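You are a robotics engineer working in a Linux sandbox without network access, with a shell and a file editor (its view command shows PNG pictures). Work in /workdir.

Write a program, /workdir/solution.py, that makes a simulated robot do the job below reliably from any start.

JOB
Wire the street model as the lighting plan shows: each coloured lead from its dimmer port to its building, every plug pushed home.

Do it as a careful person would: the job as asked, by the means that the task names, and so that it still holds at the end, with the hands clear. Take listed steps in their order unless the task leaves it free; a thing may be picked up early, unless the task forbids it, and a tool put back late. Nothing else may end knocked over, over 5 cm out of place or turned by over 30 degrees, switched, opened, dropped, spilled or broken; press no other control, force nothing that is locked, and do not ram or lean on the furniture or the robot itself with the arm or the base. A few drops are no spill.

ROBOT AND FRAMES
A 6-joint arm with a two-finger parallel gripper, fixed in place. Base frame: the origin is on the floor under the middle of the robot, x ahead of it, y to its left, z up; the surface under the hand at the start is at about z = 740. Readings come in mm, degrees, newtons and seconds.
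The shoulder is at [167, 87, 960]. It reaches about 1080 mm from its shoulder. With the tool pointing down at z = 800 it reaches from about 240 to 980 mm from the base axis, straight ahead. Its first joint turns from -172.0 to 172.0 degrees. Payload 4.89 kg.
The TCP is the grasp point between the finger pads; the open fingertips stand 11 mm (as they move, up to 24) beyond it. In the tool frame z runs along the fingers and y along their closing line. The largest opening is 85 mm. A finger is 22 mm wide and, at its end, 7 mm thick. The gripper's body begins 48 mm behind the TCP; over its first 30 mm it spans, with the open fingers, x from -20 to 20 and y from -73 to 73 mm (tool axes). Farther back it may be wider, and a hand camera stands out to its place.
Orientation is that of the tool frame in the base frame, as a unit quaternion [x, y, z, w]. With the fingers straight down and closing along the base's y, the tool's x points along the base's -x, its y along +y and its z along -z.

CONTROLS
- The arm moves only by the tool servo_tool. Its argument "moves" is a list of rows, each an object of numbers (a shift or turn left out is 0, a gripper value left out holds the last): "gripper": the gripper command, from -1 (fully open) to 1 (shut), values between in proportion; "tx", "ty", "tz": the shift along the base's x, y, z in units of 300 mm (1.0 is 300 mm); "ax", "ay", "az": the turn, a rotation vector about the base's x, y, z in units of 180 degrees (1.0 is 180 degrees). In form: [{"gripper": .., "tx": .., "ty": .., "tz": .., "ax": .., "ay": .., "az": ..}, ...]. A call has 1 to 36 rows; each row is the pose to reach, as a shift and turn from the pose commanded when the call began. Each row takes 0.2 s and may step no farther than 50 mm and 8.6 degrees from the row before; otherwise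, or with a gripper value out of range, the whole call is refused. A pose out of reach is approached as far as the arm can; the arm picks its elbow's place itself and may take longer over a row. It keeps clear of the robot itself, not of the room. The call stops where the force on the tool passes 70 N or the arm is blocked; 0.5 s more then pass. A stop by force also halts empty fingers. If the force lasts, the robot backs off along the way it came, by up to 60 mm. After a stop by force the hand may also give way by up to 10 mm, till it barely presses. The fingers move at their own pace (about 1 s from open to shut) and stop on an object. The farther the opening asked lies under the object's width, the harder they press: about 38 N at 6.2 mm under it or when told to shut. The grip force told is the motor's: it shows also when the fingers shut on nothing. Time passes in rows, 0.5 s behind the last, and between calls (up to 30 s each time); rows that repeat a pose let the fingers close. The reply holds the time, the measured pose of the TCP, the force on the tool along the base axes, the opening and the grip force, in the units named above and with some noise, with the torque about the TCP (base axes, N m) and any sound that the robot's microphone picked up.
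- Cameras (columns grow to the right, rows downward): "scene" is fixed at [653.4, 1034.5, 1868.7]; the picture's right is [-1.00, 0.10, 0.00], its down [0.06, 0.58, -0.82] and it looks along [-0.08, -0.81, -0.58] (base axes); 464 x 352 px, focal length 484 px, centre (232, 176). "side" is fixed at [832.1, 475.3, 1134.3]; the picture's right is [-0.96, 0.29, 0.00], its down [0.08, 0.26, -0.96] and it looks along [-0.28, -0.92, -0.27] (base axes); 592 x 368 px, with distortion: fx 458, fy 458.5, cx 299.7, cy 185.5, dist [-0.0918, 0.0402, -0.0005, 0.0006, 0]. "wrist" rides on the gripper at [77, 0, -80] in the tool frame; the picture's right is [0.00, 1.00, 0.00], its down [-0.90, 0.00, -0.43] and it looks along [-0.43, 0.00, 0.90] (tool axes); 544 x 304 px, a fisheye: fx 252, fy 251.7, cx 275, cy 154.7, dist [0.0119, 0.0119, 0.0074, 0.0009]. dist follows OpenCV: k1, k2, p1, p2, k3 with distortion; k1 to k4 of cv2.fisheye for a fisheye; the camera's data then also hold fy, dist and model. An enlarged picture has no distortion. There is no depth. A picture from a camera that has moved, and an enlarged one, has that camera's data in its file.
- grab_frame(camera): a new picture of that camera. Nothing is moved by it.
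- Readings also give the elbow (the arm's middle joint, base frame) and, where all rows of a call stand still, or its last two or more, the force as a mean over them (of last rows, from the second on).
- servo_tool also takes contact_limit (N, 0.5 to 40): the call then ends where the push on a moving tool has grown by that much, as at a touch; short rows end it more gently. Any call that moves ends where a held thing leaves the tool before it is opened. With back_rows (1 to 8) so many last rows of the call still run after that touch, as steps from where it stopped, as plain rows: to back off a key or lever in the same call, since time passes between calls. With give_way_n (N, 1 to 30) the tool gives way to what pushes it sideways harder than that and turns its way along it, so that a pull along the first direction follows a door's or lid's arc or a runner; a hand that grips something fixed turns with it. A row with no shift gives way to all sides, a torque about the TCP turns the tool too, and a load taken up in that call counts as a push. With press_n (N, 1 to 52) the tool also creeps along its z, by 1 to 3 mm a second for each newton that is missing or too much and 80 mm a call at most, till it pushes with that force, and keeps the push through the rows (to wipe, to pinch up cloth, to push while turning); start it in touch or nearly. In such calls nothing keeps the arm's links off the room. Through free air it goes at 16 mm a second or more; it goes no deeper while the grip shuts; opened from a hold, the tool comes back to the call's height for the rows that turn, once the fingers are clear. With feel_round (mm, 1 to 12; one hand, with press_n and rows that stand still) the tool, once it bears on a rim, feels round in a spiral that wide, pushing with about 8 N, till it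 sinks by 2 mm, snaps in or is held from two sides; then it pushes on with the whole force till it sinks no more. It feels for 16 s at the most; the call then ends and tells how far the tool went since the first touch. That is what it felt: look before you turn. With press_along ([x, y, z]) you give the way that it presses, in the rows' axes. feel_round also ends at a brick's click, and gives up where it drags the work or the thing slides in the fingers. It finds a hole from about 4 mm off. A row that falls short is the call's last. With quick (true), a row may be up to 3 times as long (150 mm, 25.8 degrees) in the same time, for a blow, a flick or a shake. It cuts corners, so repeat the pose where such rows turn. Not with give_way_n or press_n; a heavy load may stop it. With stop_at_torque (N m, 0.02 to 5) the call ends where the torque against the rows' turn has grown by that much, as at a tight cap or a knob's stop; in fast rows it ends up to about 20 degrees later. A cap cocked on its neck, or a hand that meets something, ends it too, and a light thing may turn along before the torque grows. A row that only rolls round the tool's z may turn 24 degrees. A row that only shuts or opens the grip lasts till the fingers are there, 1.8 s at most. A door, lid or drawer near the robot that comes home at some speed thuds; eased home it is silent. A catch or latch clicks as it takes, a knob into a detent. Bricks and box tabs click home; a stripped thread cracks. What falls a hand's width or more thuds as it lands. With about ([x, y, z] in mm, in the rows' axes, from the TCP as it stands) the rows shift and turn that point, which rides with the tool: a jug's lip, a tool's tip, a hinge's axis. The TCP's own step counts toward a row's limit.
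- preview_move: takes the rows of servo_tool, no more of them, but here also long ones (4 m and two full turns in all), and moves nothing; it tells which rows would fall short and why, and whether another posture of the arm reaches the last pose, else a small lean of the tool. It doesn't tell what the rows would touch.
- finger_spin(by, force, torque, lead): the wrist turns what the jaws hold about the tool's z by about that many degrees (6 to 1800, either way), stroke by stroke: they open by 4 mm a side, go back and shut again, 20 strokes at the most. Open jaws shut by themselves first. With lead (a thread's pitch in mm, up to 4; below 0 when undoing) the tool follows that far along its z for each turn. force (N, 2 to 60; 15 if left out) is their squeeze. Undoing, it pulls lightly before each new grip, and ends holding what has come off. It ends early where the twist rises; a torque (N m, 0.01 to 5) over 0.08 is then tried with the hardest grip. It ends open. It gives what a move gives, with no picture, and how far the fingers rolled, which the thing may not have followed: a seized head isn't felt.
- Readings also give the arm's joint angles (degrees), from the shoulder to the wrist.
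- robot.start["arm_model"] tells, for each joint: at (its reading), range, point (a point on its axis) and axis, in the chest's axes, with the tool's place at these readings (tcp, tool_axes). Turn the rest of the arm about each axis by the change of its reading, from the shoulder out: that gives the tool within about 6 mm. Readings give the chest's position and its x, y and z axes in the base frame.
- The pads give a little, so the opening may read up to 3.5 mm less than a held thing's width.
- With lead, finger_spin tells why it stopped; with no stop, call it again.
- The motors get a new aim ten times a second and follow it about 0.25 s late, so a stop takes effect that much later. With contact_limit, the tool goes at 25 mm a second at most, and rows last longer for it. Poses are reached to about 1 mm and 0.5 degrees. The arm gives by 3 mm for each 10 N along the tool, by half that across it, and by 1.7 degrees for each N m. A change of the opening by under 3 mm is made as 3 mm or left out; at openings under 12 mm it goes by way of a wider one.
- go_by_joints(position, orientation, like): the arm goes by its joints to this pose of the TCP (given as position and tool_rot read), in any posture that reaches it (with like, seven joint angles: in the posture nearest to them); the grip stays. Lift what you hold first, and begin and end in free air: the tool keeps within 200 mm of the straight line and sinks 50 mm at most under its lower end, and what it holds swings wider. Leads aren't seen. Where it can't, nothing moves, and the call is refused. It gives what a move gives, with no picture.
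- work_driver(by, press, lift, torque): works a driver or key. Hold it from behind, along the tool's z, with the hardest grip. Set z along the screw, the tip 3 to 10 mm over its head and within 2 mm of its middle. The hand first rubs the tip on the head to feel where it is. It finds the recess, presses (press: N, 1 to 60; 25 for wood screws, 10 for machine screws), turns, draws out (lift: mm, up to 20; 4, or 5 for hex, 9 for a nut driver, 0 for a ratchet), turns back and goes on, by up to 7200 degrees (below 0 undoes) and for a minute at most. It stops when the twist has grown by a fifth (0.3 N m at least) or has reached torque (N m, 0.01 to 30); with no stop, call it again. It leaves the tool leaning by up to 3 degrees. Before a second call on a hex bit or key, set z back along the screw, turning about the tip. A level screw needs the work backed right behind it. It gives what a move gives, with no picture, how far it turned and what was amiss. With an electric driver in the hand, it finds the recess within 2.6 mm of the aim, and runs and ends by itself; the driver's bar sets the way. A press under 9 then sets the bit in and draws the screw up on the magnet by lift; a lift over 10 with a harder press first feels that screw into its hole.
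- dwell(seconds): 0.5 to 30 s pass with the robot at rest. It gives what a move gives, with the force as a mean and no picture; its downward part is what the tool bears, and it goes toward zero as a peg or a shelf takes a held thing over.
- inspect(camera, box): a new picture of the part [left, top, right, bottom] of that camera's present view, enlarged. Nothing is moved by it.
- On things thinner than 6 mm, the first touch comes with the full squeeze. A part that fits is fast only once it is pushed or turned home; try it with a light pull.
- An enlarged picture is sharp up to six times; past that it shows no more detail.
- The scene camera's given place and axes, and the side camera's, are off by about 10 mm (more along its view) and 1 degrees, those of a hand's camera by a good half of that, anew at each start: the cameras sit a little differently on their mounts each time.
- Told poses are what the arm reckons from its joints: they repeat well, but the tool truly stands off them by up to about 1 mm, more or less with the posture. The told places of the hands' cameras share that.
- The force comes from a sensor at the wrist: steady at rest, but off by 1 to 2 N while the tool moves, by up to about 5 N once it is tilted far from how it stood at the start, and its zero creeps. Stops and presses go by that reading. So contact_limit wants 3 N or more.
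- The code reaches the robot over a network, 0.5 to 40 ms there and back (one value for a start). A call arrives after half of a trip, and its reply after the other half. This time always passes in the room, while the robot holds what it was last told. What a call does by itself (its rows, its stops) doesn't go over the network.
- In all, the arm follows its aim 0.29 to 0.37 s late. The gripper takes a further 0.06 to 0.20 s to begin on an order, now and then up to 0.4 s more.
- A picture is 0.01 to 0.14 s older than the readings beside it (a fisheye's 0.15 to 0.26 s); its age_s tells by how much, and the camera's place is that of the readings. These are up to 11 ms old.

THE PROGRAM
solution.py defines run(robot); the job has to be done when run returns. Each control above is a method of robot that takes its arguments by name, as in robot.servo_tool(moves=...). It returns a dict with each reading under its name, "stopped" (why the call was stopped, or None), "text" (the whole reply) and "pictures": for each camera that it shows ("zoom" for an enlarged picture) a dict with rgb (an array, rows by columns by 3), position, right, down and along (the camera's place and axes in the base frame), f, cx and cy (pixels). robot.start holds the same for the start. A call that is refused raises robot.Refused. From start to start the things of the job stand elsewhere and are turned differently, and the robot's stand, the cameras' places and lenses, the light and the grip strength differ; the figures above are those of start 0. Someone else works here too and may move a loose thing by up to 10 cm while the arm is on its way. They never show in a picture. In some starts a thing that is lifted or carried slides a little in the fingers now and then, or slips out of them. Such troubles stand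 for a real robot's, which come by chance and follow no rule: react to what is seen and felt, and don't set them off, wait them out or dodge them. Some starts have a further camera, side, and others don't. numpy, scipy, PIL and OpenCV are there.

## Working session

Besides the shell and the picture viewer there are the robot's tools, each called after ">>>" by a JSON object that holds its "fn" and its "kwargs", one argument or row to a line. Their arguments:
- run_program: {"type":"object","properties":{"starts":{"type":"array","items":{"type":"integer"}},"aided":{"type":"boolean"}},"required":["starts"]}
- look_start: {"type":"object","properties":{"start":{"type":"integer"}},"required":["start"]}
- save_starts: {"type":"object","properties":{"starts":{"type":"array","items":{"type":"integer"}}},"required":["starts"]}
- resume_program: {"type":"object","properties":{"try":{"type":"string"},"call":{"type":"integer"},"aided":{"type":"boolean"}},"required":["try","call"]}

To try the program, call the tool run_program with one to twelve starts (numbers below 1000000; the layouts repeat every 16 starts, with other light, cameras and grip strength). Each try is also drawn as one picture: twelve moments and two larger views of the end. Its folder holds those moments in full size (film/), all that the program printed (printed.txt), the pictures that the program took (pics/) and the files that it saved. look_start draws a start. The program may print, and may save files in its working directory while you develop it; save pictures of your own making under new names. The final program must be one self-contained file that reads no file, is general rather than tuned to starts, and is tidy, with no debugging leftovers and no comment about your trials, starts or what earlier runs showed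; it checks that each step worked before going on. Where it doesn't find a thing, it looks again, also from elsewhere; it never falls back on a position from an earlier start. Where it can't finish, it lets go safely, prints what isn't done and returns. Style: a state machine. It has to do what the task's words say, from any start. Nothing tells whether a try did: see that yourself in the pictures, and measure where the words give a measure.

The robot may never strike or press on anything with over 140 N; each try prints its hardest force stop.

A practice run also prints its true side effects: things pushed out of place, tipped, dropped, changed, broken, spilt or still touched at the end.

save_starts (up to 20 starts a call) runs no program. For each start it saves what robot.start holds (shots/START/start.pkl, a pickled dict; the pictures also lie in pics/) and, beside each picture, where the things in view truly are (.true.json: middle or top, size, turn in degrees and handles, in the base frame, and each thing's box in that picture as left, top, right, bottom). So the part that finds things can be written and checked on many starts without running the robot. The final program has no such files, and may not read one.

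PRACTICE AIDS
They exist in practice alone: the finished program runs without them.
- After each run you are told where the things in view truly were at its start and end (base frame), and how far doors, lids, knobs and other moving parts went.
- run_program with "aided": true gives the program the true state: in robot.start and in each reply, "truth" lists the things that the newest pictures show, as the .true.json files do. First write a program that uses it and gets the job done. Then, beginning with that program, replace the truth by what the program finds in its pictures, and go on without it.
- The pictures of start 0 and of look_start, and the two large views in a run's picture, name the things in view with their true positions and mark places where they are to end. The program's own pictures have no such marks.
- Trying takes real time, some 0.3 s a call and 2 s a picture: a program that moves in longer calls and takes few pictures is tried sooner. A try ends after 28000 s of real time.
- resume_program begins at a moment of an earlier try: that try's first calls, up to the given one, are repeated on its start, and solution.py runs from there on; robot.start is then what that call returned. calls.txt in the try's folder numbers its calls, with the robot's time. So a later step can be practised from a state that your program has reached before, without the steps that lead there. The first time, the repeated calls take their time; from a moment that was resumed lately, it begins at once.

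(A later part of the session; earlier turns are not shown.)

```bash
cd /workdir && sed -n 560,1100p solution.py
```

```text
    outlines = []
    for view, grey in zip(views, greys):
        amount = cv2.GaussianBlur(tint(view.rgb / grey, colour).astype(np.float32), (0, 0), 1.5)
        inner = view.sample(guess.centre + np.arange(-10, 11)[None, :, None] * guess.axis, amount)
        level = np.clip(100.0 + 100.0 * amount / max(np.median(inner), 0.3), 0, 255).astype(np.uint8)
        outlines.append((view.place, view.ray(pixels_of(cv2.Canny(level, 30, 60, L2gradient=True))[::3])))

    def plug_at(x):
        return Plug(x[:3], turn("z", x[3]) @ turn("y", -x[4])[:, 0])

    def close_to(plug, origin, rays, band):
        gaps, along = plug.miss(origin, rays)
        return origin, rays[(abs(gaps) < band) & (along > 2.0 - BOOT)]

    def misfit(x, edges, band, flatness):
        errors = [soft(plug_at(x).miss(*edge)[0] - x[5], band / 5.0) for edge in edges]
        prior = flatness * np.array([x[2] - guess.centre[2], x[4] / 4.0, 3.0 * x[5]])
        return np.concatenate(errors + [prior])

    # The unknowns are the place, the yaw, the tilt and how much too wide the outline is. At first
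    # the plug is held level at the guessed height.
    x = np.r_[guess.centre, yaw_of(guess.axis), 0.0, 0.0]
    for band, flatness in ((7.0, 3.0), (4.0, 0.3), (1.5, 0.1)):
        edges = [close_to(plug_at(x), *outline, band) for outline in outlines]
        if min(len(rays) for _, rays in edges) < 30:
            return None
        fit = least_squares(misfit, x, args=(edges, band, flatness), x_scale=(1, 1, 1, 3, 3, 0.3),
                            max_nfev=30)
        x = fit.x
    if np.median(abs(fit.fun)) > 0.35 or x[2] < PLUG_R - 2.5:
        return None
    if x[2] < PLUG_R + 1.3 and abs(x[4]) < 2.5:
        x[2], x[4] = PLUG_R, 0.0
    return plug_at(x)


def soft(errors, scale):
    """Errors with those beyond scale counting ever less."""
    return np.sign(errors) * scale * np.sqrt(np.log1p((errors / scale) ** 2))


# Seen from above and a little behind, a plug's body hides so much of the gap in front of it.
FRONT_OVERLAP = 1.0


def plug_gap(view, grey, colour, socket):
    """How far the plug in a socket stands out from home, seen from above; None without a plug."""
    step = 0.25
    grid = plane((0, SOCKET_Y[socket] + 10, SOCKET_Z), (0, -step, 0), (-step, 0, 0), 81, 220)
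    width = (tint(view.sample(grid) / grey, colour) > 0.35).sum(1) * step
    if width[:int(2 * BODY / step)].mean() < 0.6 * PLUG_R:
        return None
    # A cord can cut the body into pieces or seem to move one of its ends, so both ends have to agree.
    body = width[:, None] > PLUG_R + BOOT_R
    pieces = [np.flatnonzero(part) * step for part in parts(body, int(3.0 / step))]
    front = min((rows[0] for rows in pieces), default=0.0) + FRONT_OVERLAP
    rear = max((rows[-1] + step for rows in pieces if rows[0] < 2 * BODY), default=0.0)
    return float(min(front, rear - 2 * BODY))


# ---------------------------------------------------------------- the arm

TIP = 23.5
CAMERA_AT = np.array([77.0, 0.0, -80.0 - TIP])
CLEAR_SIGHT = 16.0
GIVE_PER_N = 0.3


class Trouble(Exception):
    """A step didn't work."""


@dataclass(frozen=True)
class Pose:
    """The point between the shut fingertips, and how the hand faces and leans."""
    point: np.ndarray
    yaw: float
    pitch: float

    @property
    def axes(self):
        return tool_axes(self.yaw, self.pitch)

    @property
    def vector(self):
        return np.r_[self.point, self.yaw, self.pitch]

    def shifted(self, by):
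        return Pose(self.point + by, self.yaw, self.pitch)

    def at_height(self, z):
        return self.shifted((z - self.point[2]) * UP)


def sight_pose(target, distance, yaw, tilt):
    """The pose that sees target from a distance, looking along yaw and tilt off the vertical."""
    sight = heading(yaw) * math.sin(math.radians(tilt)) - UP * math.cos(math.radians(tilt))
    pitch = tilt - CLEAR_SIGHT
    return Pose(target - distance * sight - tool_axes(yaw, pitch) @ CAMERA_AT, yaw, pitch)


class Arm:
    """Moves the hand and takes pictures, all in the frame that it is given."""

    def __init__(self, robot):
        self.robot = robot
        self.frame = Frame((0.0, 0.0, TABLE_Z), 0.0)
        self.mount = np.zeros(6)
        self.reading = robot.start
        self.aim_tcp, self.aim_axes = self.measured_tool()
        model = robot.start["arm_model"]
        points = np.array(model["point"], float)
        sideways = np.array(model["axis"][1], float)
        flat = points - np.outer(points @ sideways, sideways)
        self.shoulder = np.array(robot.start["chest position"], float) + points[0]
        self.side_offset = float((points[5] - points[0]) @ sideways)
        self.span = np.linalg.norm(flat[3] - flat[1]) + np.linalg.norm(flat[4] - flat[3])
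        self.wrist_link, self.hand_length = abs(np.array(model["axis"])[5:] @ (model["tcp"] - points[5]))
        self.wrist_lens = View(robot.start["pictures"]["wrist"])

    def measured_tool(self):
        return (np.array(self.reading["position"], float),
                Rotation.from_quat(self.reading["tool_rot"]).as_matrix())

    def as_pose(self, tcp, axes):
        point = self.frame.from_base(tcp + TIP * axes[:, 2])
        axes = self.frame.axes.T @ axes
        yaw = self.unwound(point, yaw_of(axes[:, 1]) - 90.0)
        return Pose(point, yaw, math.degrees(math.atan2(axes[:, 2] @ heading(yaw), -axes[2, 2])))

    def as_tool(self, pose):
        axes = self.frame.axes @ pose.axes
        return self.frame.to_base(pose.point) - TIP * axes[:, 2], axes

    @property
    def pose(self):
        """The pose that was last asked for."""
        return self.as_pose(self.aim_tcp, self.aim_axes)

    @property
    def measured(self):
        return self.as_pose(*self.measured_tool())

    @property
    def gap(self):
        return self.reading["finger_gap"]

    @property
    def force(self):
        return np.array(self.reading["wrist_force"]) @ self.frame.axes

    def outward(self, point):
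        """The yaw of the arm's plane when the hand is at point."""
        reach = self.frame.to_base(point) - self.shoulder
        lean = math.asin(min(self.side_offset / max(np.hypot(*reach[:2]), 1.0), 1.0))
        return yaw_of(reach) - math.degrees(lean) - self.frame.yaw

    def unwound(self, point, yaw):
        """The same yaw, counted as the last joint has it."""
        return self.outward(point) + wrap(yaw - self.outward(point))

    def reaches(self, pose, spare=12.0):
        tcp, axes = self.as_tool(pose)
        wrist = tcp - self.hand_length * axes[:, 2]
        outward = self.outward(self.frame.from_base(wrist))
        sideways = heading(outward + self.frame.yaw + 90.0)
        link = unit(np.cross(axes[:, 2], sideways))
        stretch = np.linalg.norm(wrist - self.side_offset * sideways - self.wrist_link * link
                                 - self.shoulder)
        return (230.0 < stretch < self.span - spare and np.hypot(*tcp[:2]) > 300.0
                and abs(wrap(pose.yaw - outward)) < 162.0 and abs(outward + self.frame.yaw) < 103.0)

    def path_through(self, poses, times):
        """The poses at these times (0 to 1) on the straight ways from each pose to the next."""
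        knots, stamps = self.schedule(poses)
        rows = [np.interp(np.asarray(times) * stamps[-1], stamps, column) for column in knots.T]
        return [Pose(row[:3], row[3], row[4]) for row in np.transpose(rows)]

    def schedule(self, poses):
        """The poses as vectors, and the seconds after which each is reached at full speed."""
        knots = np.array([Pose(p.point, self.unwound(p.point, p.yaw), p.pitch).vector for p in poses])
        steps = np.diff(knots, axis=0)
        times = np.maximum(np.linalg.norm(steps[:, :3], axis=1) / 200.0,
                           np.hypot(steps[:, 3], steps[:, 4]) / 36.0)
        return knots, np.r_[0.0, np.cumsum(times + 1e-6)]

    def move(self, *poses, pace=1.0, opening=None, rest=1):
        """Goes smoothly through poses in free air."""
        poses = (self.pose, *poses)
        duration = self.schedule(poses)[1][-1] / pace
        calls = math.ceil(duration / 5.4)
        count = math.ceil(duration / calls / 0.2)
        speeds = np.convolve(np.ones(count), np.ones(min(5, count)))
        for part in range(calls):
            path = self.path_through(poses, (part + np.cumsum(speeds) / speeds.sum()) / calls)
            stopped = self.follow(path + path[-1:] * (rest if part == calls - 1 else 0), opening)
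            if stopped:
                raise Trouble(f"the arm was stopped: {stopped}")
        if np.linalg.norm(self.measured_tool()[0] - self.aim_tcp) > 2.5:
            self.aim_tcp, self.aim_axes = self.measured_tool()
            self.follow([poses[-1]] * (rest + 1))

    def move_exactly(self, pose):
        """Goes to pose, and then makes up for what the joints fell short."""
        self.move(pose, pace=0.5)
        self.follow([self.pose.shifted(pose.point - self.measured.point)] * 2)

    def feel(self, by, step, limit):
        """Shifts the hand in short steps. Returns whether it was stopped on the way."""
        count = math.ceil(np.linalg.norm(by) / step)
        return bool(self.follow([self.pose.shifted(by * (k + 1) / count) for k in range(count)],
                                contact_limit=limit))

    def settle(self, force):
        """Gives way or pushes on, until the hand feels this force."""
        for _ in range(4):
            load = self.force - force
            if np.linalg.norm(load) < 2.5:
                break
            self.follow([self.pose.shifted(GIVE_PER_N * load * (1.0, 0.5, 1.0))] * 2)
        self.aim_tcp, self.aim_axes = self.measured_tool()

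    def rows(self, path):
        rows = []
        for tcp, axes in map(self.as_tool, path):
            shift = (tcp - self.aim_tcp) / 300.0
            twist = Rotation.from_matrix(axes @ self.aim_axes.T).as_rotvec() / math.pi
            rows.append(dict(zip(("tx", "ty", "tz", "ax", "ay", "az"), map(float, [*shift, *twist]))))
        return rows

    def follow(self, path, opening=None, **options):
        """One call of the servo. Returns why it ended early or fell short, or None."""
        rows = self.rows(path)
        if opening is not None:
            rows[0]["gripper"] = self.grip_command(opening)
        self.reading = self.robot.servo_tool(moves=rows, **options)
        fell_short = "out of reach" in self.reading["text"]
        stopped = self.reading["stopped"] or ("out of reach" if fell_short else None)
        self.aim_tcp, self.aim_axes = self.measured_tool() if stopped else self.as_tool(path[-1])
        return stopped

    def heard_snap(self):
        return "snap" in self.reading["text"] or "click" in self.reading["text"]

    @staticmethod
    def grip_command(opening):
        return float(np.clip(1.0 - opening / 42.5, -1.0, 1.0))

    def grip(self, opening):
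        self.reading = self.robot.servo_tool(moves=[{"gripper": self.grip_command(opening)}])
        return self.gap

    def told_view(self, box):
        reply = self.robot.inspect(camera="wrist", box=[int(round(edge)) for edge in box])
        return View(reply["pictures"]["zoom"])

    def placed(self, view):
        """A view as the robot told it, brought to where the camera truly was."""
        return view.corrected(self.mount).seen_in(self.frame)

    def wide_view(self):
        return View(self.robot.grab_frame(camera="wrist")["pictures"]["wrist"])

    def lens(self):
        """The wrist camera's whole view as it stands, without a new picture."""
        tcp, axes = self.measured_tool()
        start_axes = Rotation.from_quat(self.robot.start["tool_rot"]).as_matrix()
        view = copy.copy(self.wrist_lens)
        view.place = tcp + axes @ start_axes.T @ (view.place - self.robot.start["position"])
        view.axes = view.axes @ start_axes @ axes.T
        return self.placed(view)

    def picture_of(self, points):
        """An enlarged picture that takes in these points."""
        lens = self.lens()
        pixels = lens.project(points).reshape(-1, 2)
        low = np.clip(pixels.min(0), 0, lens.size - 50)
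        high = np.clip(pixels.max(0), low + 50, lens.size)
        return self.placed(self.told_view([*low, *high]))


# ---------------------------------------------------------------- room for the hand

OPENING = 25.0
FINGER_HALF_WIDTH = 11.0
FINGER_THICKNESS = 7.0
GRIP_BEHIND = 3.0


def hand_outline():
    """Points on the slightly open gripper and its camera, in tool axes from the fingertips."""
    half = OPENING / 2
    levels = np.array([(0, 11, half + 7), (37, 11, half + 14), (48, 20, half + 31), (92, 20, 66),
                       (112, 20, 66)])
    square = np.array([(u, v) for u in np.linspace(-1, 1, 5) for v in np.linspace(-1, 1, 9)
                       if max(abs(u), abs(v)) == 1])
    ring = np.array([heading(angle)[:2] for angle in range(0, 360, 24)])
    slices = [(square * [np.interp(h, levels[:, 0], levels[:, k]) for k in (1, 2)], h)
              for h in range(0, 113, 8)]
    slices += [(ring * (42 if h < 230 else 62), h) for h in range(95, 300, 15)]
    slices += [(square * (24, 24) + CAMERA_AT[:2], -CAMERA_AT[2] + h) for h in (-14, 5, 24)]
    return np.vstack([np.c_[outline, np.full(len(outline), -h)] for outline, h in slices])


HAND = hand_outline()


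@dataclass(frozen=True)
class Hold:
    """Where a plug sits in the hand (tool axes), and the pitch that makes it level."""
    offset: np.ndarray
    pitch: float

    @staticmethod
    def of(plug, pose):
        offset = (plug.centre - pose.point) @ pose.axes * (1.0, 0.0, 1.0)
        return Hold(offset, pose.pitch - math.degrees(math.asin(plug.axis[2])))

    def pose_for(self, centre, yaw=0.0):
        return Pose(centre - tool_axes(yaw, self.pitch) @ self.offset, yaw, self.pitch)


def plug_pose(plug, pitch, floor=1.2):
    """The pose that takes a plug by its body, as deep in the fingers as the floor allows."""
    grip = plug.centre - GRIP_BEHIND * plug.axis
    fingers = tool_axes(yaw_of(plug.axis), pitch)[:, 2]
    lowest = floor + FINGER_HALF_WIDTH * abs(math.sin(math.radians(pitch)))
    depth = min((grip[2] - lowest) / -fingers[2], PLUG_R)
    return Pose(grip + depth * fingers, yaw_of(plug.axis), pitch)


class Room:
    """What the hand has to keep clear of, and the poses and ways that do so."""

    def __init__(self, arm):
        self.arm = arm
        self.model = [Solid(*box) for box in MODEL_BOXES]
        self.card = Solid((135, -400, 0), (450, 400, 270))
        self.filled = {}

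    @property
    def solids(self):
        plugs = [Solid((-BODY - BOOT, SOCKET_Y[k] - PLUG_R, SOCKET_Z - PLUG_R),
                       (0, SOCKET_Y[k] + PLUG_R, SOCKET_Z + PLUG_R)) for k in self.filled]
        return [*self.model, *plugs, self.card]

    @property
    def screens(self):
        """The corners of all that may hide the table from the camera: the solids and both fingers."""
        pose = self.arm.measured
        finger = np.array([(x * width, self.arm.gap / 2 + y, -h)
                           for h, width, thickness in ((-2, 13, 10), (48, 20, 36))
                           for x in (-1, 1) for y in (-2, thickness)])
        return [*(solid.corners(3.0) for solid in self.solids),
                *(pose.point + (finger * (1, side, 1)) @ pose.axes.T for side in (-1, 1))]

    def clearance(self, pose):
        """The hand's distance from the nearest thing; the loose card is given a wider berth."""
        points = pose.point + HAND @ pose.axes.T
        return min(solid.distance(points).min() - 15.0 * (solid is self.card) for solid in self.solids)

    def drawn_in(self, pose, yaw):
        """The pose drawn back against the direction of yaw, as far as the arm's reach needs."""
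        poses = (pose.shifted(-pull * heading(yaw)) for pull in range(0, 300, 15))
        return next(filter(self.arm.reaches, poses), pose)

    def over(self, pose, height):
        """The pose raised to a height, and drawn in toward the robot if need be."""
        return self.drawn_in(pose.at_height(max(height, pose.point[2])), self.arm.outward(pose.point))

    def passable(self, poses):
        least = min(10.0, self.clearance(poses[0]) - 1.0, self.clearance(poses[-1]) - 1.0)
        count = math.ceil(self.arm.schedule(poses)[1][-1] / 0.1)
        return all(self.arm.reaches(pose, 2.0) and self.clearance(pose) >= least
                   for pose in self.arm.path_through(poses, (np.arange(count) + 1) / count))

    def route(self, start, goal, lowest=75.0):
        """The poses of a clear way from start to goal, or None."""
        for height in (lowest, 190.0, 300.0):
            for first, second in ((height, height), (height, lowest), (lowest, height)):
                way = [self.over(start, first), self.over(goal, second), goal]
                if self.passable([start, *way]):
                    return way
        return None

    def go(self, goal, lowest=75.0, **options):
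        way = self.route(self.arm.pose, goal, lowest)
        if way is None:
            raise Trouble("there is no clear way for the hand")
        self.arm.move(*way, **options)

    def close_sights(self, point, yaw):
        """The poses that see a point from nearby, with their costs, the cheapest first."""
        options = [(abs(turned) + tilt, sight_pose(point, distance, yaw + turned, tilt))
                   for turned in (0, -35, 35, -70, 70) for tilt, distance in ((22, 200), (36, 230))]
        return [(cost, pose) for cost, pose in options
                if self.arm.reaches(pose) and self.clearance(pose) > 10.0]

    def sight_pair(self, point, yaw):
        """Two poses that see a point from nearby, from either side of yaw if they can; or None."""
        options = self.close_sights(point, yaw)

        def baseline(pair):
            first, second = (pose.point + pose.axes @ CAMERA_AT for _, pose in pair)
            return abs((first - second) @ heading(yaw + 90))

        pairs = [pair for pair in itertools.combinations(options, 2) if baseline(pair) > 35.0]
        if not pairs:
            return None
        best = max(pairs, key=lambda pair: min(baseline(pair), 80.0) - 0.2 * (pair[0][0] + pair[1][0]))
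        return [pose for _, pose in best]

    def can_take(self, pose, margin):
        """Whether the hand can come down to a pose on the table."""
        return (self.arm.reaches(pose, 8.0 + margin) and self.arm.reaches(pose.at_height(35.0))
                and self.clearance(pose) > margin and self.passable([pose, self.over(pose, 190.0)]))

    def plug_grasp(self, survey, colour, plug, margin):
        """The pose that takes a plug, or None if the fingers or the hand have no room there.

        Where cords lie beside the plug, the fingertips stay above them.
        """
        place = survey.at_height(plug.centre - GRIP_BEHIND * plug.axis, MAP[0, 0, 2])
        yaw, tilt = yaw_of(plug.axis), math.degrees(math.asin(plug.axis[2]))
        beside = (PLUG_R + 5, OPENING / 2 + FINGER_THICKNESS + 1)
        own = np.split(patch(survey.masks[colour], place, yaw, BODY, (PLUG_R + 3, PLUG_R + 7)), 2, axis=1)
        covered = (patch(survey.others(colour), place, yaw, BODY - 2, (0, 4)).sum() > 10
                   or min(side.sum() for side in own) > 8)
        if covered or patch(survey.bodies, place, yaw, FINGER_HALF_WIDTH, beside).sum() > 20:
            return None
        if (patch(survey.others(colour), place, yaw, FINGER_HALF_WIDTH + 1, (0, beside[1])).sum() > 8
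                or patch(survey.masks[colour], place, yaw, FINGER_HALF_WIDTH, beside).sum() > 25):
            poses = [plug_pose(plug, np.clip(0.0, tilt - 5.0, tilt + 25.0), 2 * CORD_R + 0.4)]
        else:
            poses = [plug_pose(plug, np.clip(lean, tilt - 5.0, tilt + 25.0)) for lean in (5.0, 0.0, 14.0)]
        return next((pose for pose in poses if self.can_take(pose, margin)), None)

    def cord_grasp(self, survey, colour, places, directions, margin):
        """The pose that pinches the cord at the first of these places that has room, or None."""
        others, outer = survey.others(colour), OPENING / 2 + FINGER_THICKNESS + 2
        for (place, direction), askew in itertools.product(zip(places, directions), (0, -20, 20, -35, 35)):
            yaw = yaw_of(direction) + askew
            if (inside_table(place) < 20.0
                    or patch(others, place, yaw, FINGER_HALF_WIDTH + 2, (0, outer)).any()
                    or patch(survey.bodies, place, yaw, FINGER_HALF_WIDTH + 15, (0, outer)).any()
                    or patch(survey.masks[colour], place, yaw, FINGER_HALF_WIDTH, (11, outer)).any()):
                continue
            for facing in sorted((yaw, yaw + 180.0), key=lambda y: abs(wrap(y - self.arm.outward(place)))):
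                pose = Pose(place * (1, 1, 0), facing, 0.0)
                if self.can_take(pose, margin):
                    return pose
        return None


# ---------------------------------------------------------------- the job

# Places on the table to search, as (x, y, half of the side): on the left (1), right (-1) and in front.
ZONES = {1: (50.0, 430.0, 270.0), -1: (50.0, -400.0, 270.0), 0: (-60.0, 20.0, 270.0)}
# Where to measure the sockets from, as (y, yaw, tilt).
SOCKET_SIGHTS = ((0, 0, 50), (0, 35, 50), (185, 0, 50), (185, -30, 30), (0, 0, 25), (0, -35, 50),
                 (-155, 0, 50), (-155, 30, 30))
FORWARD = heading(0.0)
# A held plug is carried at this height, and on this track in front of the model.
CARRY_HEIGHT = 95.0
TRACK_X = -70.0
# A lead's loose plug has to be this far forward, or it would catch on the model's corner.
CLEAR_X = -15.0
# From up to FARTHEST_X, a lead is towed there by its held plug, which has to go TAIL_LAG farther.
FARTHEST_X = 110.0
TAIL_LAG = 85.0
TOW_X = -120.0
# The loose plug comes to rest about this far to the side of the port that takes the other.
OPEN_LAG = 300.0
DRAG_HEIGHT = 25.0
# A lead whose plugs haven't come free after so many drags is lifted, and spread over this length.
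MOST_DRAGS = 2
SPREAD = 220.0
# A lead that is held this high by a plug hangs free.
HOIST_HEIGHT = 470.0
# Laid down, its other plug lands off the place where it hung, by (x, outward). That depends on
# whether it is laid to the side that its cord bends to.
LANDING = {True: (55.0, -15.0), False: (-90.0, 70.0)}
# The way that lays a hanging lead down straight, as (share of the way along the table, height).
LAYING_ARC = ((0.0, HOIST_HEIGHT), (0.0, 425.0), (0.23, 385.0), (0.56, 300.0), (0.86, 170.0),
              (1.0, CARRY_HEIGHT))
# A plug that has snapped in is pushed right home with this force (N), and may stand out by this much.
SEATING_PUSH = 20.0
MOST_GAP = 2.5
# After so many setbacks a lead is given up, and the whole job.
MOST_SETBACKS = 12
MOST_IN_ALL = 50


def wall_y(side):
    """Where the model ends on its left (1) or right (-1)."""
    return MODEL_BOXES[0][1][1] if side > 0 else MODEL_BOXES[2][0][1]


def resting_y(socket, side):
    """Where a lead's loose plug comes to rest on one side, once the other is in this socket."""
    return SOCKET_Y[socket] + side * OPEN_LAG


@dataclass(frozen=True)
class Lead:
    """A lead as a survey shows it, and how often loose leads lie across it."""
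    colour: str
    survey: Survey
    covered: int

    @property
    def middle(self):
        return map_places(self.survey.masks[self.colour]).mean(0)

    @property
    def side(self):
        return 1 if self.middle[1] > 0 else -1

    @cached_property
    def plugs(self):
        """The plugs that are in sight: first the one at the uncovered end, or that nearer to the model."""
        return sorted(self.survey.plugs(self.colour), key=lambda plug: (
            -self.survey.uncut_from(self.colour, plug) if self.covered else self.side * plug.centre[1]))

    @property
    def ends(self):
        """Where the plugs lie, or else the rearmost place at which the lead is seen."""
        places = map_places(self.survey.masks[self.colour])
        return np.array([plug.centre for plug in self.plugs] or [places[np.argmax(places[:, 0])]])

    @property
    def behind(self):
        """Whether a plug lies so far back that it would catch on the model's corner."""
        return self.ends[:, 0].max() > CLEAR_X + 10.0

    @property
    def towable(self):
        """Whether the lead will follow its inner plug along the table and leave the other within reach."""
        return (not self.covered and len(self.plugs) == 2
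                and all(plug.centre[0] < FARTHEST_X and plug.axis[0] > 0.3 for plug in self.plugs))
```

```bash
cd /workdir && sed -n 1100,1679p solution.py
```

```text
    def bend_behind(self, plug):
        """Whether the cord bends to the left (1) or the right (-1) of a plug's axis."""
        return np.sign(np.cross(plug.axis, self.middle - plug.centre)[2])


def cheapest_first(options):
    return [option for _, option in sorted(options, key=lambda pair: pair[0])]


def laying_way(start, end, lower=0.0):
    """The poses that lay a lead down, from hanging over start to a pose over end."""
    return [Pose(start + share * (end.point - start), end.yaw, end.pitch).at_height(height - lower)
            for share, height in LAYING_ARC]


def trail(start, goal, ends):
    """The poses of a straight drag, where the lead's ends then lie, and how slack it got on the way.

    The hand turns as the lead does.
    """
    way, slack, first = [], 0.0, ends - start.point
    lengths = np.linalg.norm(first, axis=1)
    for point in np.linspace(start.point, goal, 12):
        distances = np.linalg.norm(ends - point, axis=1)
        slack = max(slack, np.mean(lengths - distances))
        ends = point + (ends - point) * np.minimum(1.0, lengths / distances)[:, None]
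        turned = np.mean([wrap(yaw_of(end - point) - yaw_of(was)) for end, was in zip(ends, first)])
        way.append(Pose(point, start.yaw + np.clip(turned, -50.0, 50.0), 0.0))
    return way, ends, slack


class Job:
    """The state machine: each state is a method that returns the next one, or None at the end."""

    def __init__(self, robot):
        self.arm = Arm(robot)
        self.room = Room(self.arm)
        self.names = {}
        self.wiring = {}
        self.setbacks = Counter()
        self.drags = Counter()
        self.misses = []
        self.sides = {}
        self.bends = {}
        self.hung_at = {}
        self.surveys = []
        self.colour = None
        self.socket = None
        self.plug = None
        self.lead = None
        self.pinch = None
        self.hold = None

    def run(self):
        state = self.find_model
        while state:
            try:
                state = state()
            except (Trouble, self.arm.robot.Refused) as trouble:
                print(f"{state.__name__}: {trouble}")
                self.setbacks[self.colour] += 1
                self.misses += [self.plug.centre] if self.plug else []
                state = self.after_trouble(state)

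    def empty_sockets(self, colour):
        return [socket for socket in self.wiring[colour] if socket not in self.room.filled]

    def filled_socket(self):
        return next(socket for socket in self.wiring[self.colour] if socket in self.room.filled)

    def loose(self, but):
        """The leads that aren't plugged in at all."""
        return [colour for colour in self.wiring if colour != but and len(self.empty_sockets(colour)) == 2]

    def lead_in(self, survey, colour):
        return Lead(colour, survey, survey.crossings_over(colour, self.loose(but=colour)))

    def wanted(self):
        """The leads to go on with: one that is plugged in at one end only, or else all the rest."""
        left = [c for c in self.wiring if self.empty_sockets(c) and self.setbacks[c] < MOST_SETBACKS]
        return [c for c in left if len(self.empty_sockets(c)) == 1] or left

    # ---- learning the scene

    def find_model(self):
        arm = self.arm
        arm.frame, arm.mount = Frame((0.0, 0.0, TABLE_Z), 0.0), np.zeros(6)
        ahead = float(np.clip(yaw_of(arm.pose.point), -50.0, 50.0))
        others = sorted((-60.0, -20.0, 20.0, 60.0), key=lambda azimuth: abs(azimuth - ahead))
        for azimuth in [ahead, *others][self.setbacks[None]:]:
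            arm.move(self.room.over(arm.pose, 320.0),
                     Pose(540.0 * heading(azimuth) + 480.0 * UP, azimuth, 0.0), opening=85.0, rest=2)
            frame = find_dimmer(arm.wide_view())
            if frame:
                # From straight above, its place depends least on how the camera sits.
                arm.frame = frame
                arm.move(sight_pose(DIMMER_TOP * UP, 480.0, 0.0, CLEAR_SIGHT), rest=2)
                arm.frame = find_dimmer(arm.wide_view()) or frame
                return self.measure_model
        return self.finish

    def measure_model(self):
        """Finds the sockets from several sides, which also tells how the camera sits."""
        arm, sightings, views = self.arm, [], []
        for y, yaw, tilt in SOCKET_SIGHTS:
            pose = sight_pose(np.array([0.0, y, SOCKET_Z]), 220.0, yaw, tilt)
            arm.move(*([] if views else [pose.at_height(400.0)]), pose, rest=3)
            views.append(arm.told_view((125, 4, 425, 304)))
            view = arm.placed(views[-1])
            holes = [find_hole(view, place, 15.0 if len(views) < 3 else 7.0) for place in socket_places()]
            sightings += [(views[-1], socket, view.project(hole))
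                          for socket, hole in enumerate(holes) if hole is not None]
            if len(sightings) < 2 * len(views):
                raise Trouble("the sockets aren't where the dimmer seemed to be")
            arm.frame, arm.mount, misfit = fit_model(sightings, arm.frame)
        if misfit > 1.5 or len({k for _, k, _ in sightings}) < len(SOCKET_Y):
            raise Trouble("the sockets don't fit the model")
        square_on = {sight[0]: view for sight, view in zip(SOCKET_SIGHTS, views) if sight[1:] == (0, 50)}
        for socket in BUILDINGS:
            nearest = min(square_on, key=lambda y: abs(y - SOCKET_Y[socket]))
            self.names[socket] = name_on_model(arm.placed(square_on[nearest]), socket)
        return self.read_plan

    def read_plan(self):
        for y, half_width, yaw in ((0, 370, 0), (120, 300, 0), (-120, 300, 0), (0, 420, 20), (0, 420, -20)):
            self.room.go(sight_pose(np.array([310.0, y, 160.0]), 520.0, yaw, 56.0), rest=2)
            found = read_plan(self.arm.picture_of(
                [(290, y + side, z) for side in (-half_width, half_width) for z in (0, 280)]), self.names)
            if found:
                card, self.wiring = found
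                self.room.card = Solid(*CARD_BOX, card)
                return self.choose
        raise Trouble("the plan can't be read")

    # ---- looking at the leads

    def look_at_zone(self, zone, yaw):
        x, y, half = zone
        target = np.array([x, y, 0.0])
        poses = (sight_pose(target, max(2 * half, 420.0), yaw, tilt) for tilt in range(15, 60, 5))
        pose = next((p for p in poses if self.arm.reaches(p) and self.room.clearance(p) > 15.0), None)
        if pose is None:
            return None
        self.room.go(pose, lowest=120.0, opening=OPENING, rest=2)
        square = half * np.array([(a, b, 0.0) for a in (-1, 1) for b in (-1, 1)])
        tiles = (square[:, None] + 1.1 * square) / 2 if half > 200 else [square]
        return Survey([self.arm.picture_of(target + tile) for tile in tiles], self.room.screens)

    def look_closely(self, point, pose):
        self.room.go(pose, opening=OPENING, rest=3)
        view = self.arm.picture_of([point + 65.0 * heading(a) for a in range(0, 360, 45)])
        return view, Survey([view], self.room.screens)

    def choose(self):
        """Looks for the next plug to take, or else for a cord by which to move one."""
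        wanted, self.plug = self.wanted(), None
        if not wanted:
            return self.verify
        if len(self.empty_sockets(wanted[0])) == 1:
            self.colour = wanted[0]
            return self.find_other_end
        known = [side for side in (1, -1) if any(self.sides.get(c, side) == side for c in wanted)]
        for yaw, sides in ((0.0, known), (0.0, ZONES), (30.0, ZONES), (-30.0, ZONES)):
            nearest_first = sorted(sides, key=lambda side: abs(ZONES[side][1] - self.arm.pose.point[1]))
            surveys = [self.look_at_zone(ZONES[side], yaw) for side in nearest_first]
            self.surveys = [survey for survey in surveys if survey]
            state = self.surveys and self.plan_step(wanted)
            if state:
                return state
        print(f"no way to take the {' or '.join(wanted)} lead")
        self.setbacks.update({colour: 4 for colour in wanted})
        self.misses.clear()
        self.drags.clear()
        return self.choose

    def takeable(self, survey, colour, plug):
        missed = sum(np.linalg.norm(place - plug.centre) < 12.0 for place in self.misses)
        if missed >= 2 or inside_table(plug.centre) <= 0.0:
            return False
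        pose = self.room.plug_grasp(survey, colour, plug, 7.0)
        return bool(pose and self.room.sight_pair(plug.centre, pose.yaw))

    def awkwardness(self, plug):
        """How badly placed for the hand a plug would be if it came to lie about there."""
        grasp = plug_pose(plug, 5.0)
        cramped = max(0.0, 42.0 - self.room.clearance(grasp))
        return cramped / 12.0 + 3.0 * (not self.arm.reaches(grasp, 30.0))

    def crowding(self, side, y, sockets):
        """How badly the cords of these sockets would crowd a loose plug that lies at y."""
        room = min((side * (y - SOCKET_Y[k]) for k in sockets), default=OPEN_LAG)
        return np.interp(room, (20, 45, 75), (4, 0.7, 0))

    def hindrance(self, lead, leads):
        """How much it would disturb or crowd the other leads to take this one first."""
        others = [other for other in leads if other is not lead]
        crossed = sum(0 < other.middle[1] / lead.middle[1] < 1 for other in others)
        crowding = [self.crowding(other.side, resting_y(self.wiring[other.colour][0], other.side),
                                  self.wiring[lead.colour]) for other in others]
        return 8.0 * lead.covered + crossed + max(crowding, default=0.0)

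    def plan_step(self, wanted):
        """Settles which lead comes next, and returns the state that begins on it, or None."""
        surveys = {c: max(self.surveys, key=lambda survey: survey.masks[c].sum()) for c in wanted}
        leads = [self.lead_in(survey, c) for c, survey in surveys.items() if survey.masks[c].sum() > 1000]
        self.sides.update({lead.colour: lead.side for lead in leads})
        for lead in sorted(leads, key=lambda lead: self.hindrance(lead, leads)):
            self.lead, self.colour, self.socket = lead, lead.colour, self.wiring[lead.colour][0]
            free = [plug for plug in lead.plugs if self.takeable(lead.survey, lead.colour, plug)]
            first_free = bool(free) and len(lead.plugs) == 2 and free[0] is lead.plugs[0]
            ready = first_free and (lead.towable or lead.covered)
            if not ready and self.drags[lead.colour] < (4 if not free else 1 if lead.behind else 0):
                self.pinch = self.choose_pinch(lead)
                if self.pinch:
                    return self.drag if self.drags[lead.colour] < MOST_DRAGS else self.spread
            if free:
                self.plug = free[0]
                self.bends[lead.colour] = lead.bend_behind(self.plug)
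                return self.pick
        return None

    def find_other_end(self):
        """Looks for the loose plug of a lead that is plugged in at its other end."""
        colour, side = self.colour, self.sides[self.colour]
        self.socket, = self.empty_sockets(colour)
        for zone in ((-40.0, resting_y(self.filled_socket(), side), 190.0), ZONES[0], ZONES[side]):
            survey = self.look_at_zone(zone, 0.0)
            if survey and survey.masks[colour].any():
                self.lead = self.lead_in(survey, colour)
                self.plug = next(iter(self.lead.plugs), None)
            if self.plug:
                break
        if colour in self.hung_at:
            drift = (self.plug.centre[0] if self.plug else TABLE[0, 0] - 50.0) - self.hung_at.pop(colour)
            self.bends[colour] = side if drift > (LANDING[True][0] + LANDING[False][0]) / 2 else -side
        if self.plug and not self.lead.covered and self.takeable(self.lead.survey, colour, self.plug):
            return self.pick
        return self.unplug

    def clutter(self):
        """A function that tells for places on the table how much of the other loose leads lies near."""
        mask = union(survey.leads(self.loose(but=self.colour)) for survey in self.surveys)
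        near = cv2.GaussianBlur(grown(mask, 20).astype(np.float32), (0, 0), 8)
        return lambda places: sample(near, map_pixels(np.reshape(places, (1, -1, 3)))).mean()

    def first_passable(self, options):
        """The cheapest of these (cost, way) options that the hand can follow, or None."""
        return next((way for way in cheapest_first(options)
                     if self.arm.reaches(way[0]) and self.room.passable(way)), None)

    # ---- moving a lead by its cord

    def choose_pinch(self, lead):
        """A pose on the cord, or None: near its middle to draw the lead forward, else near one plug."""
        places, directions = lead.survey.cord(lead.colour)
        distances = np.linalg.norm(places[:, None] - lead.ends, axis=2)
        if lead.behind and self.drags[lead.colour] < MOST_DRAGS:
            costs = 0.4 * distances[:, 0] - 1.4 * distances.min(1)
        else:
            costs = abs(distances[:, self.drags[lead.colour] % len(lead.ends)] - 70.0)
        order = np.argsort(costs)[::3]
        return self.room.cord_grasp(lead.survey, lead.colour, places[order], directions[order], 7.0)

    def drag_way(self, lead, start):
        """The way from a pinch that trails a lead's plugs to a free place off the model's corner."""
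        distances = np.linalg.norm(lead.ends - start.point, axis=1)
        trailing, clutter, options = lead.ends[distances < distances.min() + 70.0], self.clutter(), []
        for x, out in itertools.product(np.arange(-270.0, 0.0, 20.0), np.arange(-60.0, 360.0, 20.0)):
            goal = np.array([x, wall_y(lead.side) + lead.side * out, DRAG_HEIGHT])
            way, ends, slack = trail(start.at_height(DRAG_HEIGHT), goal, trailing)
            inner = ends[np.argmin(lead.side * ends[:, 1])]
            plug = Plug(inner * (1, 1, 0) + PLUG_R * UP, unit((inner - goal) * (1, 1, 0)))
            cost = (np.linalg.norm(goal - start.point) / 100.0 + slack / 15.0
                    + max(0.0, 40.0 - np.linalg.norm(ends - trailing, axis=1).max()) / 10.0
                    + max(0.0, ends[:, 0].max() - CLEAR_X + 10.0) / 40.0
                    + max(0.0, TOW_X + 15.0 - ends[:, 0].min()) / 10.0
                    + self.awkwardness(plug) + 1.4 * clutter(ends))
            options.append((cost, way))
        return next((way for way in cheapest_first(options) if self.room.passable([start, *way])), None)

    def pinch_cord(self, rough):
        arm, room, colour = self.arm, self.room, self.colour
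        sights = room.close_sights(rough.point, rough.yaw)
        if not sights:
            raise Trouble(f"the {colour} cord can't be seen from nearby")
        _, close = self.look_closely(rough.point, sights[0][1])
        places, directions = close.cord(colour)
        distances = np.linalg.norm(places - rough.point, axis=1)
        order = [k for k in np.argsort(distances)[::2] if distances[k] < 40.0]
        pose = room.cord_grasp(close, colour, places[order], directions[order], 4.0)
        if pose is None:
            raise Trouble(f"the {colour} cord can't be pinched where it was seen")
        room.go(pose.at_height(25.0))
        free_force = arm.force
        if arm.feel(-20.0 * UP, 4.0, 6.0) or not arm.feel(-9.0 * UP, 0.7, 4.0):
            raise Trouble("the fingertips didn't find the table beside the cord")
        arm.settle(free_force)
        arm.grip(0.0)
        if not self.holds_cord():
            raise Trouble(f"the {colour} cord isn't between the fingers")

    def holds_cord(self):
        return 1.0 < self.arm.gap < 2 * CORD_R + 1.0

    def drag(self):
        """Draws a loose lead forward by its cord, so that its plugs come free."""
        arm = self.arm
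        self.drags[self.colour] += 1
        self.pinch_cord(self.pinch)
        way = self.drag_way(self.lead, arm.pose)
        if way is None:
            raise Trouble(f"there is no room to drag the {self.colour} lead")
        arm.move(*way, way[-1].at_height(8.0), pace=0.4)
        self.let_go()
        return self.choose

    def spread_way(self, side, yaw):
        """The way that lays a lead that hangs by its cord down on a free place beside the model."""
        clutter, options = self.clutter(), []
        for x, out, direction in itertools.product((-40, 0, 40), (80, 140, 200, 260), range(0, 360, 30)):
            start = np.array([x, wall_y(side) + side * out, 0.0])
            end = start + SPREAD * heading(direction)
            way = laying_way(start, Pose(end, yaw, 0.0), CARRY_HEIGHT - DRAG_HEIGHT)
            if inside_table(end) > 60.0 and self.room.clearance(way[-1].at_height(8.0)) > 20.0:
                cost = (4.0 * clutter(start) + 2.0 * clutter([pose.point for pose in way]) + out / 200.0
                        + self.awkwardness(Plug(start + PLUG_R * UP, -heading(direction))))
                options.append((cost, way))
        return self.first_passable(options)

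    def spread(self):
        """Lifts a loose lead by its cord and lays it down at full length, which parts its plugs."""
        way = self.spread_way(self.lead.side, self.pinch.yaw)
        if way is None:
            return self.drag
        self.drags[self.colour] += 1
        self.pinch_cord(self.pinch)
        self.lay_out(self.arm.pose, way)
        self.arm.move(way[-1].at_height(8.0), pace=0.4)
        self.let_go()
        return self.choose

    def lay_out(self, over, way):
        """Lifts the held lead over a place till it hangs free, and lays it down along a way."""
        arm, room, height = self.arm, self.room, way[0].point[2]
        top = room.over(over, height)
        room.go(top.at_height(190.0), CARRY_HEIGHT, pace=0.5, rest=3)
        if arm.feel(top.point - arm.pose.point, 10.0, 5.0):
            raise Trouble(f"the {self.colour} lead is caught or has slipped out")
        room.go(way[0], height, pace=0.3, rest=5)
        arm.move(way[1], pace=0.1)
        arm.move(*way[2:], pace=0.35)

    # ---- plugging in

    def pick(self):
        arm, room, colour, rough = self.arm, self.room, self.colour, self.plug
        sights = sorted(room.sight_pair(rough.centre, yaw_of(rough.axis)),
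                        key=lambda pose: abs(wrap(pose.yaw - arm.pose.yaw)))
        views, surveys = zip(*[self.look_closely(rough.centre, pose) for pose in sights])
        plug = sighted_plug(surveys, colour, rough.centre)
        plug = plug and fit_plug(views, [survey.grey for survey in surveys], colour, plug)
        poses = [plug and room.plug_grasp(survey, colour, plug, 4.0) for survey in surveys]
        if not all(poses):
            raise Trouble(f"the {colour} plug can't be taken where it was seen")
        self.take(plug, max(poses, key=lambda pose: pose.point[2]))
        arm.move(room.over(arm.pose, CARRY_HEIGHT), pace=0.5)
        self.check_held()
        if len(self.empty_sockets(colour)) == 1:
            return self.carry
        return self.tow if self.lead.towable and rough is self.lead.plugs[0] else self.hoist

    def take(self, plug, pose):
        arm = self.arm
        self.room.go(pose.shifted(20.0 * UP), opening=OPENING)
        arm.move_exactly(pose.shifted(20.0 * UP))
        if arm.feel(-20.0 * UP, 3.0, 6.0) and arm.measured.point[2] > pose.point[2] + 1.5:
            raise Trouble(f"the fingers met something over the {self.colour} plug")
        if abs(arm.grip(0.0) - 2 * PLUG_R) > 1.1:
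            raise Trouble(f"the fingers didn't close on the {self.colour} plug")
        self.hold = Hold.of(plug, arm.measured)

    def holds_plug(self):
        return self.hold is not None and abs(self.arm.gap - 2 * PLUG_R) < 1.1

    def check_held(self):
        if not self.holds_plug():
            raise Trouble(f"the {self.colour} plug isn't between the fingers")

    def tow(self):
        """Draws the lead tail first, till its other plug is clear of the model's front corner."""
        trailing, side = self.lead.plugs[1].centre * (1, 1, 0), self.lead.side
        if trailing[0] < CLEAR_X + 10.0:
            return self.carry
        out = max(side * trailing[1], side * wall_y(side) + 115.0)
        stage = np.array([TOW_X + TAIL_LAG, side * out, 0.0])
        way = unit(stage - trailing)
        yaw = float(np.clip(yaw_of(-way), -45.0, 45.0))
        apart = np.clip((self.plug.centre - trailing) @ heading(yaw_of(self.plug.axis) + 90.0), -45.0, 45.0)
        goal = stage + TAIL_LAG * way + apart * heading(yaw + 90.0) + CARRY_HEIGHT * UP
        goal[0] = np.clip(goal[0], TOW_X, TRACK_X)
        pose = self.room.drawn_in(Pose(goal, yaw, self.hold.pitch), side * 90.0)
        self.room.go(pose, CARRY_HEIGHT, pace=0.5)
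        self.check_held()
        return self.carry

    def lane(self):
        """The way that lays the hanging lead down toward its socket, its other plug on a free place."""
        colour, end, clutter, options = self.colour, self.at_socket(-TRACK_X), self.clutter(), []
        for side, span, x in itertools.product((1, -1), (300, 265, 230), (-50, -70, -90, -110)):
            drift, out = LANDING[side == self.bends[colour]]
            start = np.array([x - drift, end.point[1] + side * span, 0.0])
            way = laying_way(start, Pose(end.point, -side * 90.0, end.pitch))
            plug = Plug(start + (drift, side * out, PLUG_R), heading(side * 60.0))
            cost = (4.0 * clutter(plug.centre + plane((-20, -30, 0), (10, 0, 0), (0, 10, 0), 5, 7))
                    + clutter([pose.point for pose in way]) + self.awkwardness(plug)
                    + self.crowding(side, plug.centre[1], self.room.filled)
                    + (OPEN_LAG - span) / 50.0 + abs(x - TRACK_X) / 60.0
                    + max(0.0, abs(start[0] - TRACK_X) - 55.0) / 15.0
                    + 0.5 * (side != self.bends[colour])
                    + 0.7 * self.setbacks[colour] * (side == self.sides[colour]))
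            options.append((cost, way))
        return self.first_passable(options)

    def hoist(self):
        """Lifts the whole lead by the held plug, which draws it out of any other, and lays it straight."""
        way = self.lane()
        if way is None:
            raise Trouble(f"there is no room to lay the {self.colour} lead out")
        middle = np.clip(self.lead.middle, (TRACK_X, -np.inf, 0.0), (40.0, np.inf, 0.0))
        self.lay_out(Pose(middle, self.arm.pose.yaw, self.hold.pitch), way)
        self.sides[self.colour], self.hung_at[self.colour] = 1 if way[0].yaw < 0 else -1, way[0].point[0]
        self.check_held()
        return self.carry

    def at_socket(self, distance):
        """The pose that has the held plug's middle at a distance in front of its socket."""
        return self.hold.pose_for(socket_places()[self.socket] - distance * FORWARD)

    def carry(self):
        """Comes to the socket along the track, so that the cord stays off the other plugs."""
        arm, room = self.arm, self.room
        if arm.pose.point[0] > TRACK_X + 10.0:
            room.go(arm.pose.shifted((TRACK_X - arm.pose.point[0]) * FORWARD), CARRY_HEIGHT, pace=0.5)
        room.go(self.at_socket(-TRACK_X).at_height(CARRY_HEIGHT), CARRY_HEIGHT, pace=0.5)
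        arm.move(self.at_socket(PIN + 20.0).at_height(55.0), self.at_socket(PIN + 14.0), pace=0.4)
        self.check_held()
        return self.plug_in

    def plug_in(self):
        arm = self.arm
        arm.move_exactly(self.at_socket(PIN + 5.0))
        free_force = arm.force
        arm.feel((PIN + 5.0 - BODY + 7.0) * FORWARD, 1.5, 24.0)
        home = arm.heard_snap()
        if not home and self.holds_plug():
            arm.follow([arm.pose] * 3, press_n=40.0, feel_round=5.0,
                       press_along=list(map(float, arm.frame.axes @ FORWARD)))
            home = arm.heard_snap()
        if home:
            arm.settle(free_force - SEATING_PUSH * FORWARD)
        arm.settle(free_force)
        if not home and self.holds_plug():
            self.room.filled.pop(self.socket, None)
            arm.move(self.at_socket(PIN + 15.0), pace=0.2)
            raise Trouble(f"the {self.colour} plug didn't go home")
        self.room.filled[self.socket] = self.colour
        return self.withdraw

    def gaps(self, sockets):
        """How far the plugs in these sockets stand out, seen from above (None for no plug)."""
        y = SOCKET_Y[list(sockets)]
        self.room.go(sight_pose(np.array([-30.0, y.mean(), SOCKET_Z]), 290.0, 0.0, 5.0), rest=3)
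        corners = [(x, side, SOCKET_Z) for x in (-110, 10) for side in (y.min() - 40, y.max() + 40)]
        view = self.arm.picture_of(corners)
        grey = table_grey(view, unhidden(view, self.room.screens))
        return {k: plug_gap(view, grey, self.room.filled[k], k) for k in sockets}

    def check_plug(self):
        return self.mend(self.gaps([self.socket])) or self.choose

    def verify(self):
        for group in (BUILDINGS[:3], PORTS, BUILDINGS[3:]):
            sockets = [k for k in group if k in self.room.filled]
            state = sockets and self.mend(self.gaps(sockets))
            if state:
                return state
        return self.finish

    def mend(self, gaps):
        """The state that deals with the first plug that isn't home, or None."""
        for socket, gap in gaps.items():
            if gap is None or gap > MOST_GAP:
                self.colour, self.socket = self.room.filled[socket], socket
                print(f"the {self.colour} plug isn't home")
                self.setbacks[self.colour] += 1
                if gap is None or self.setbacks[self.colour] >= MOST_SETBACKS:
                    del self.room.filled[socket]
                    return self.choose
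                self.plug = Plug(socket_places()[socket] - (BODY + gap) * FORWARD, FORWARD)
                return self.press_home
        return None

    def press_home(self):
        self.take(self.plug, plug_pose(self.plug, 5.0))
        return self.plug_in

    def unplug(self):
        """Draws a lead's only plugged end out again, to lay the lead out afresh."""
        arm, colour = self.arm, self.colour
        self.setbacks[colour] += 1
        self.socket = self.filled_socket()
        plug = Plug(socket_places()[self.socket] - BODY * FORWARD, FORWARD)
        self.take(plug, plug_pose(plug, 5.0))
        arm.move(arm.pose.shifted(-35.0 * FORWARD), pace=0.06)
        self.check_held()
        del self.room.filled[self.socket]
        return self.hoist

    def put_back(self):
        """Lays the held plug on a free place of the table again, within its cord's reach."""
        colour, clutter, options = self.colour, self.clutter(), []
        if len(self.empty_sockets(colour)) == 1:
            places = [(side, resting_y(self.filled_socket(), side)) for side in (1, -1)]
        else:
            side = self.sides[colour]
            places = [(side, wall_y(side) + side * out) for out in (170.0, 210.0, 130.0)]
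        for (side, y), x in itertools.product(places, (-90.0, -60.0)):
            pose = Pose(np.array([x, y, 25.0]), side * 55.0, 5.0)
            options.append((2.0 * clutter(pose.point) + self.crowding(side, y, self.room.filled)
                            + 0.5 * (side != self.sides[colour])
                            + 9.0 * (not self.room.can_take(pose.at_height(2.0), 15.0)), (side, pose)))
        self.sides[colour], pose = cheapest_first(options)[0]
        self.room.go(pose, CARRY_HEIGHT, pace=0.5)
        return self.set_down

    def set_down(self):
        depth = max(self.arm.pose.point[2] - 2.0, 1.0)
        self.arm.feel(-depth * UP, max(2.0, depth / 30.0), 4.0)
        return self.withdraw

    def let_go(self):
        self.hold = None
        self.arm.grip(OPENING)
        self.arm.move(self.room.over(self.arm.pose, 110.0), pace=0.6)

    # ---- ending

    def worn_out(self):
        return sum(self.setbacks.values()) >= MOST_IN_ALL

    def after_trouble(self, failed):
        """The state that lays down whatever is held, ready for another attempt."""
        if not self.wiring:
            return self.find_model if self.setbacks[None] < 4 else self.finish
        if failed == self.withdraw and self.worn_out():
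            return self.finish
        if failed == self.spread and self.holds_cord():
            return self.set_down
        if not self.hold or self.arm.gap < PLUG_R or failed in (self.set_down, self.unplug):
            return self.withdraw
        return self.set_down if failed in (self.pick, self.put_back) else self.put_back

    def withdraw(self):
        self.let_go()
        if self.worn_out():
            return self.finish
        return self.check_plug if self.socket in self.room.filled else self.choose

    def finish(self):
        if not self.wiring:
            print("not done: the model or its plan wasn't found, so nothing is wired")
        for colour in self.wiring:
            if self.empty_sockets(colour):
                print(f"not done: {len(self.empty_sockets(colour))} of the {colour} lead's plugs aren't in")
        return None


def run(robot):
    Job(robot).run()
```

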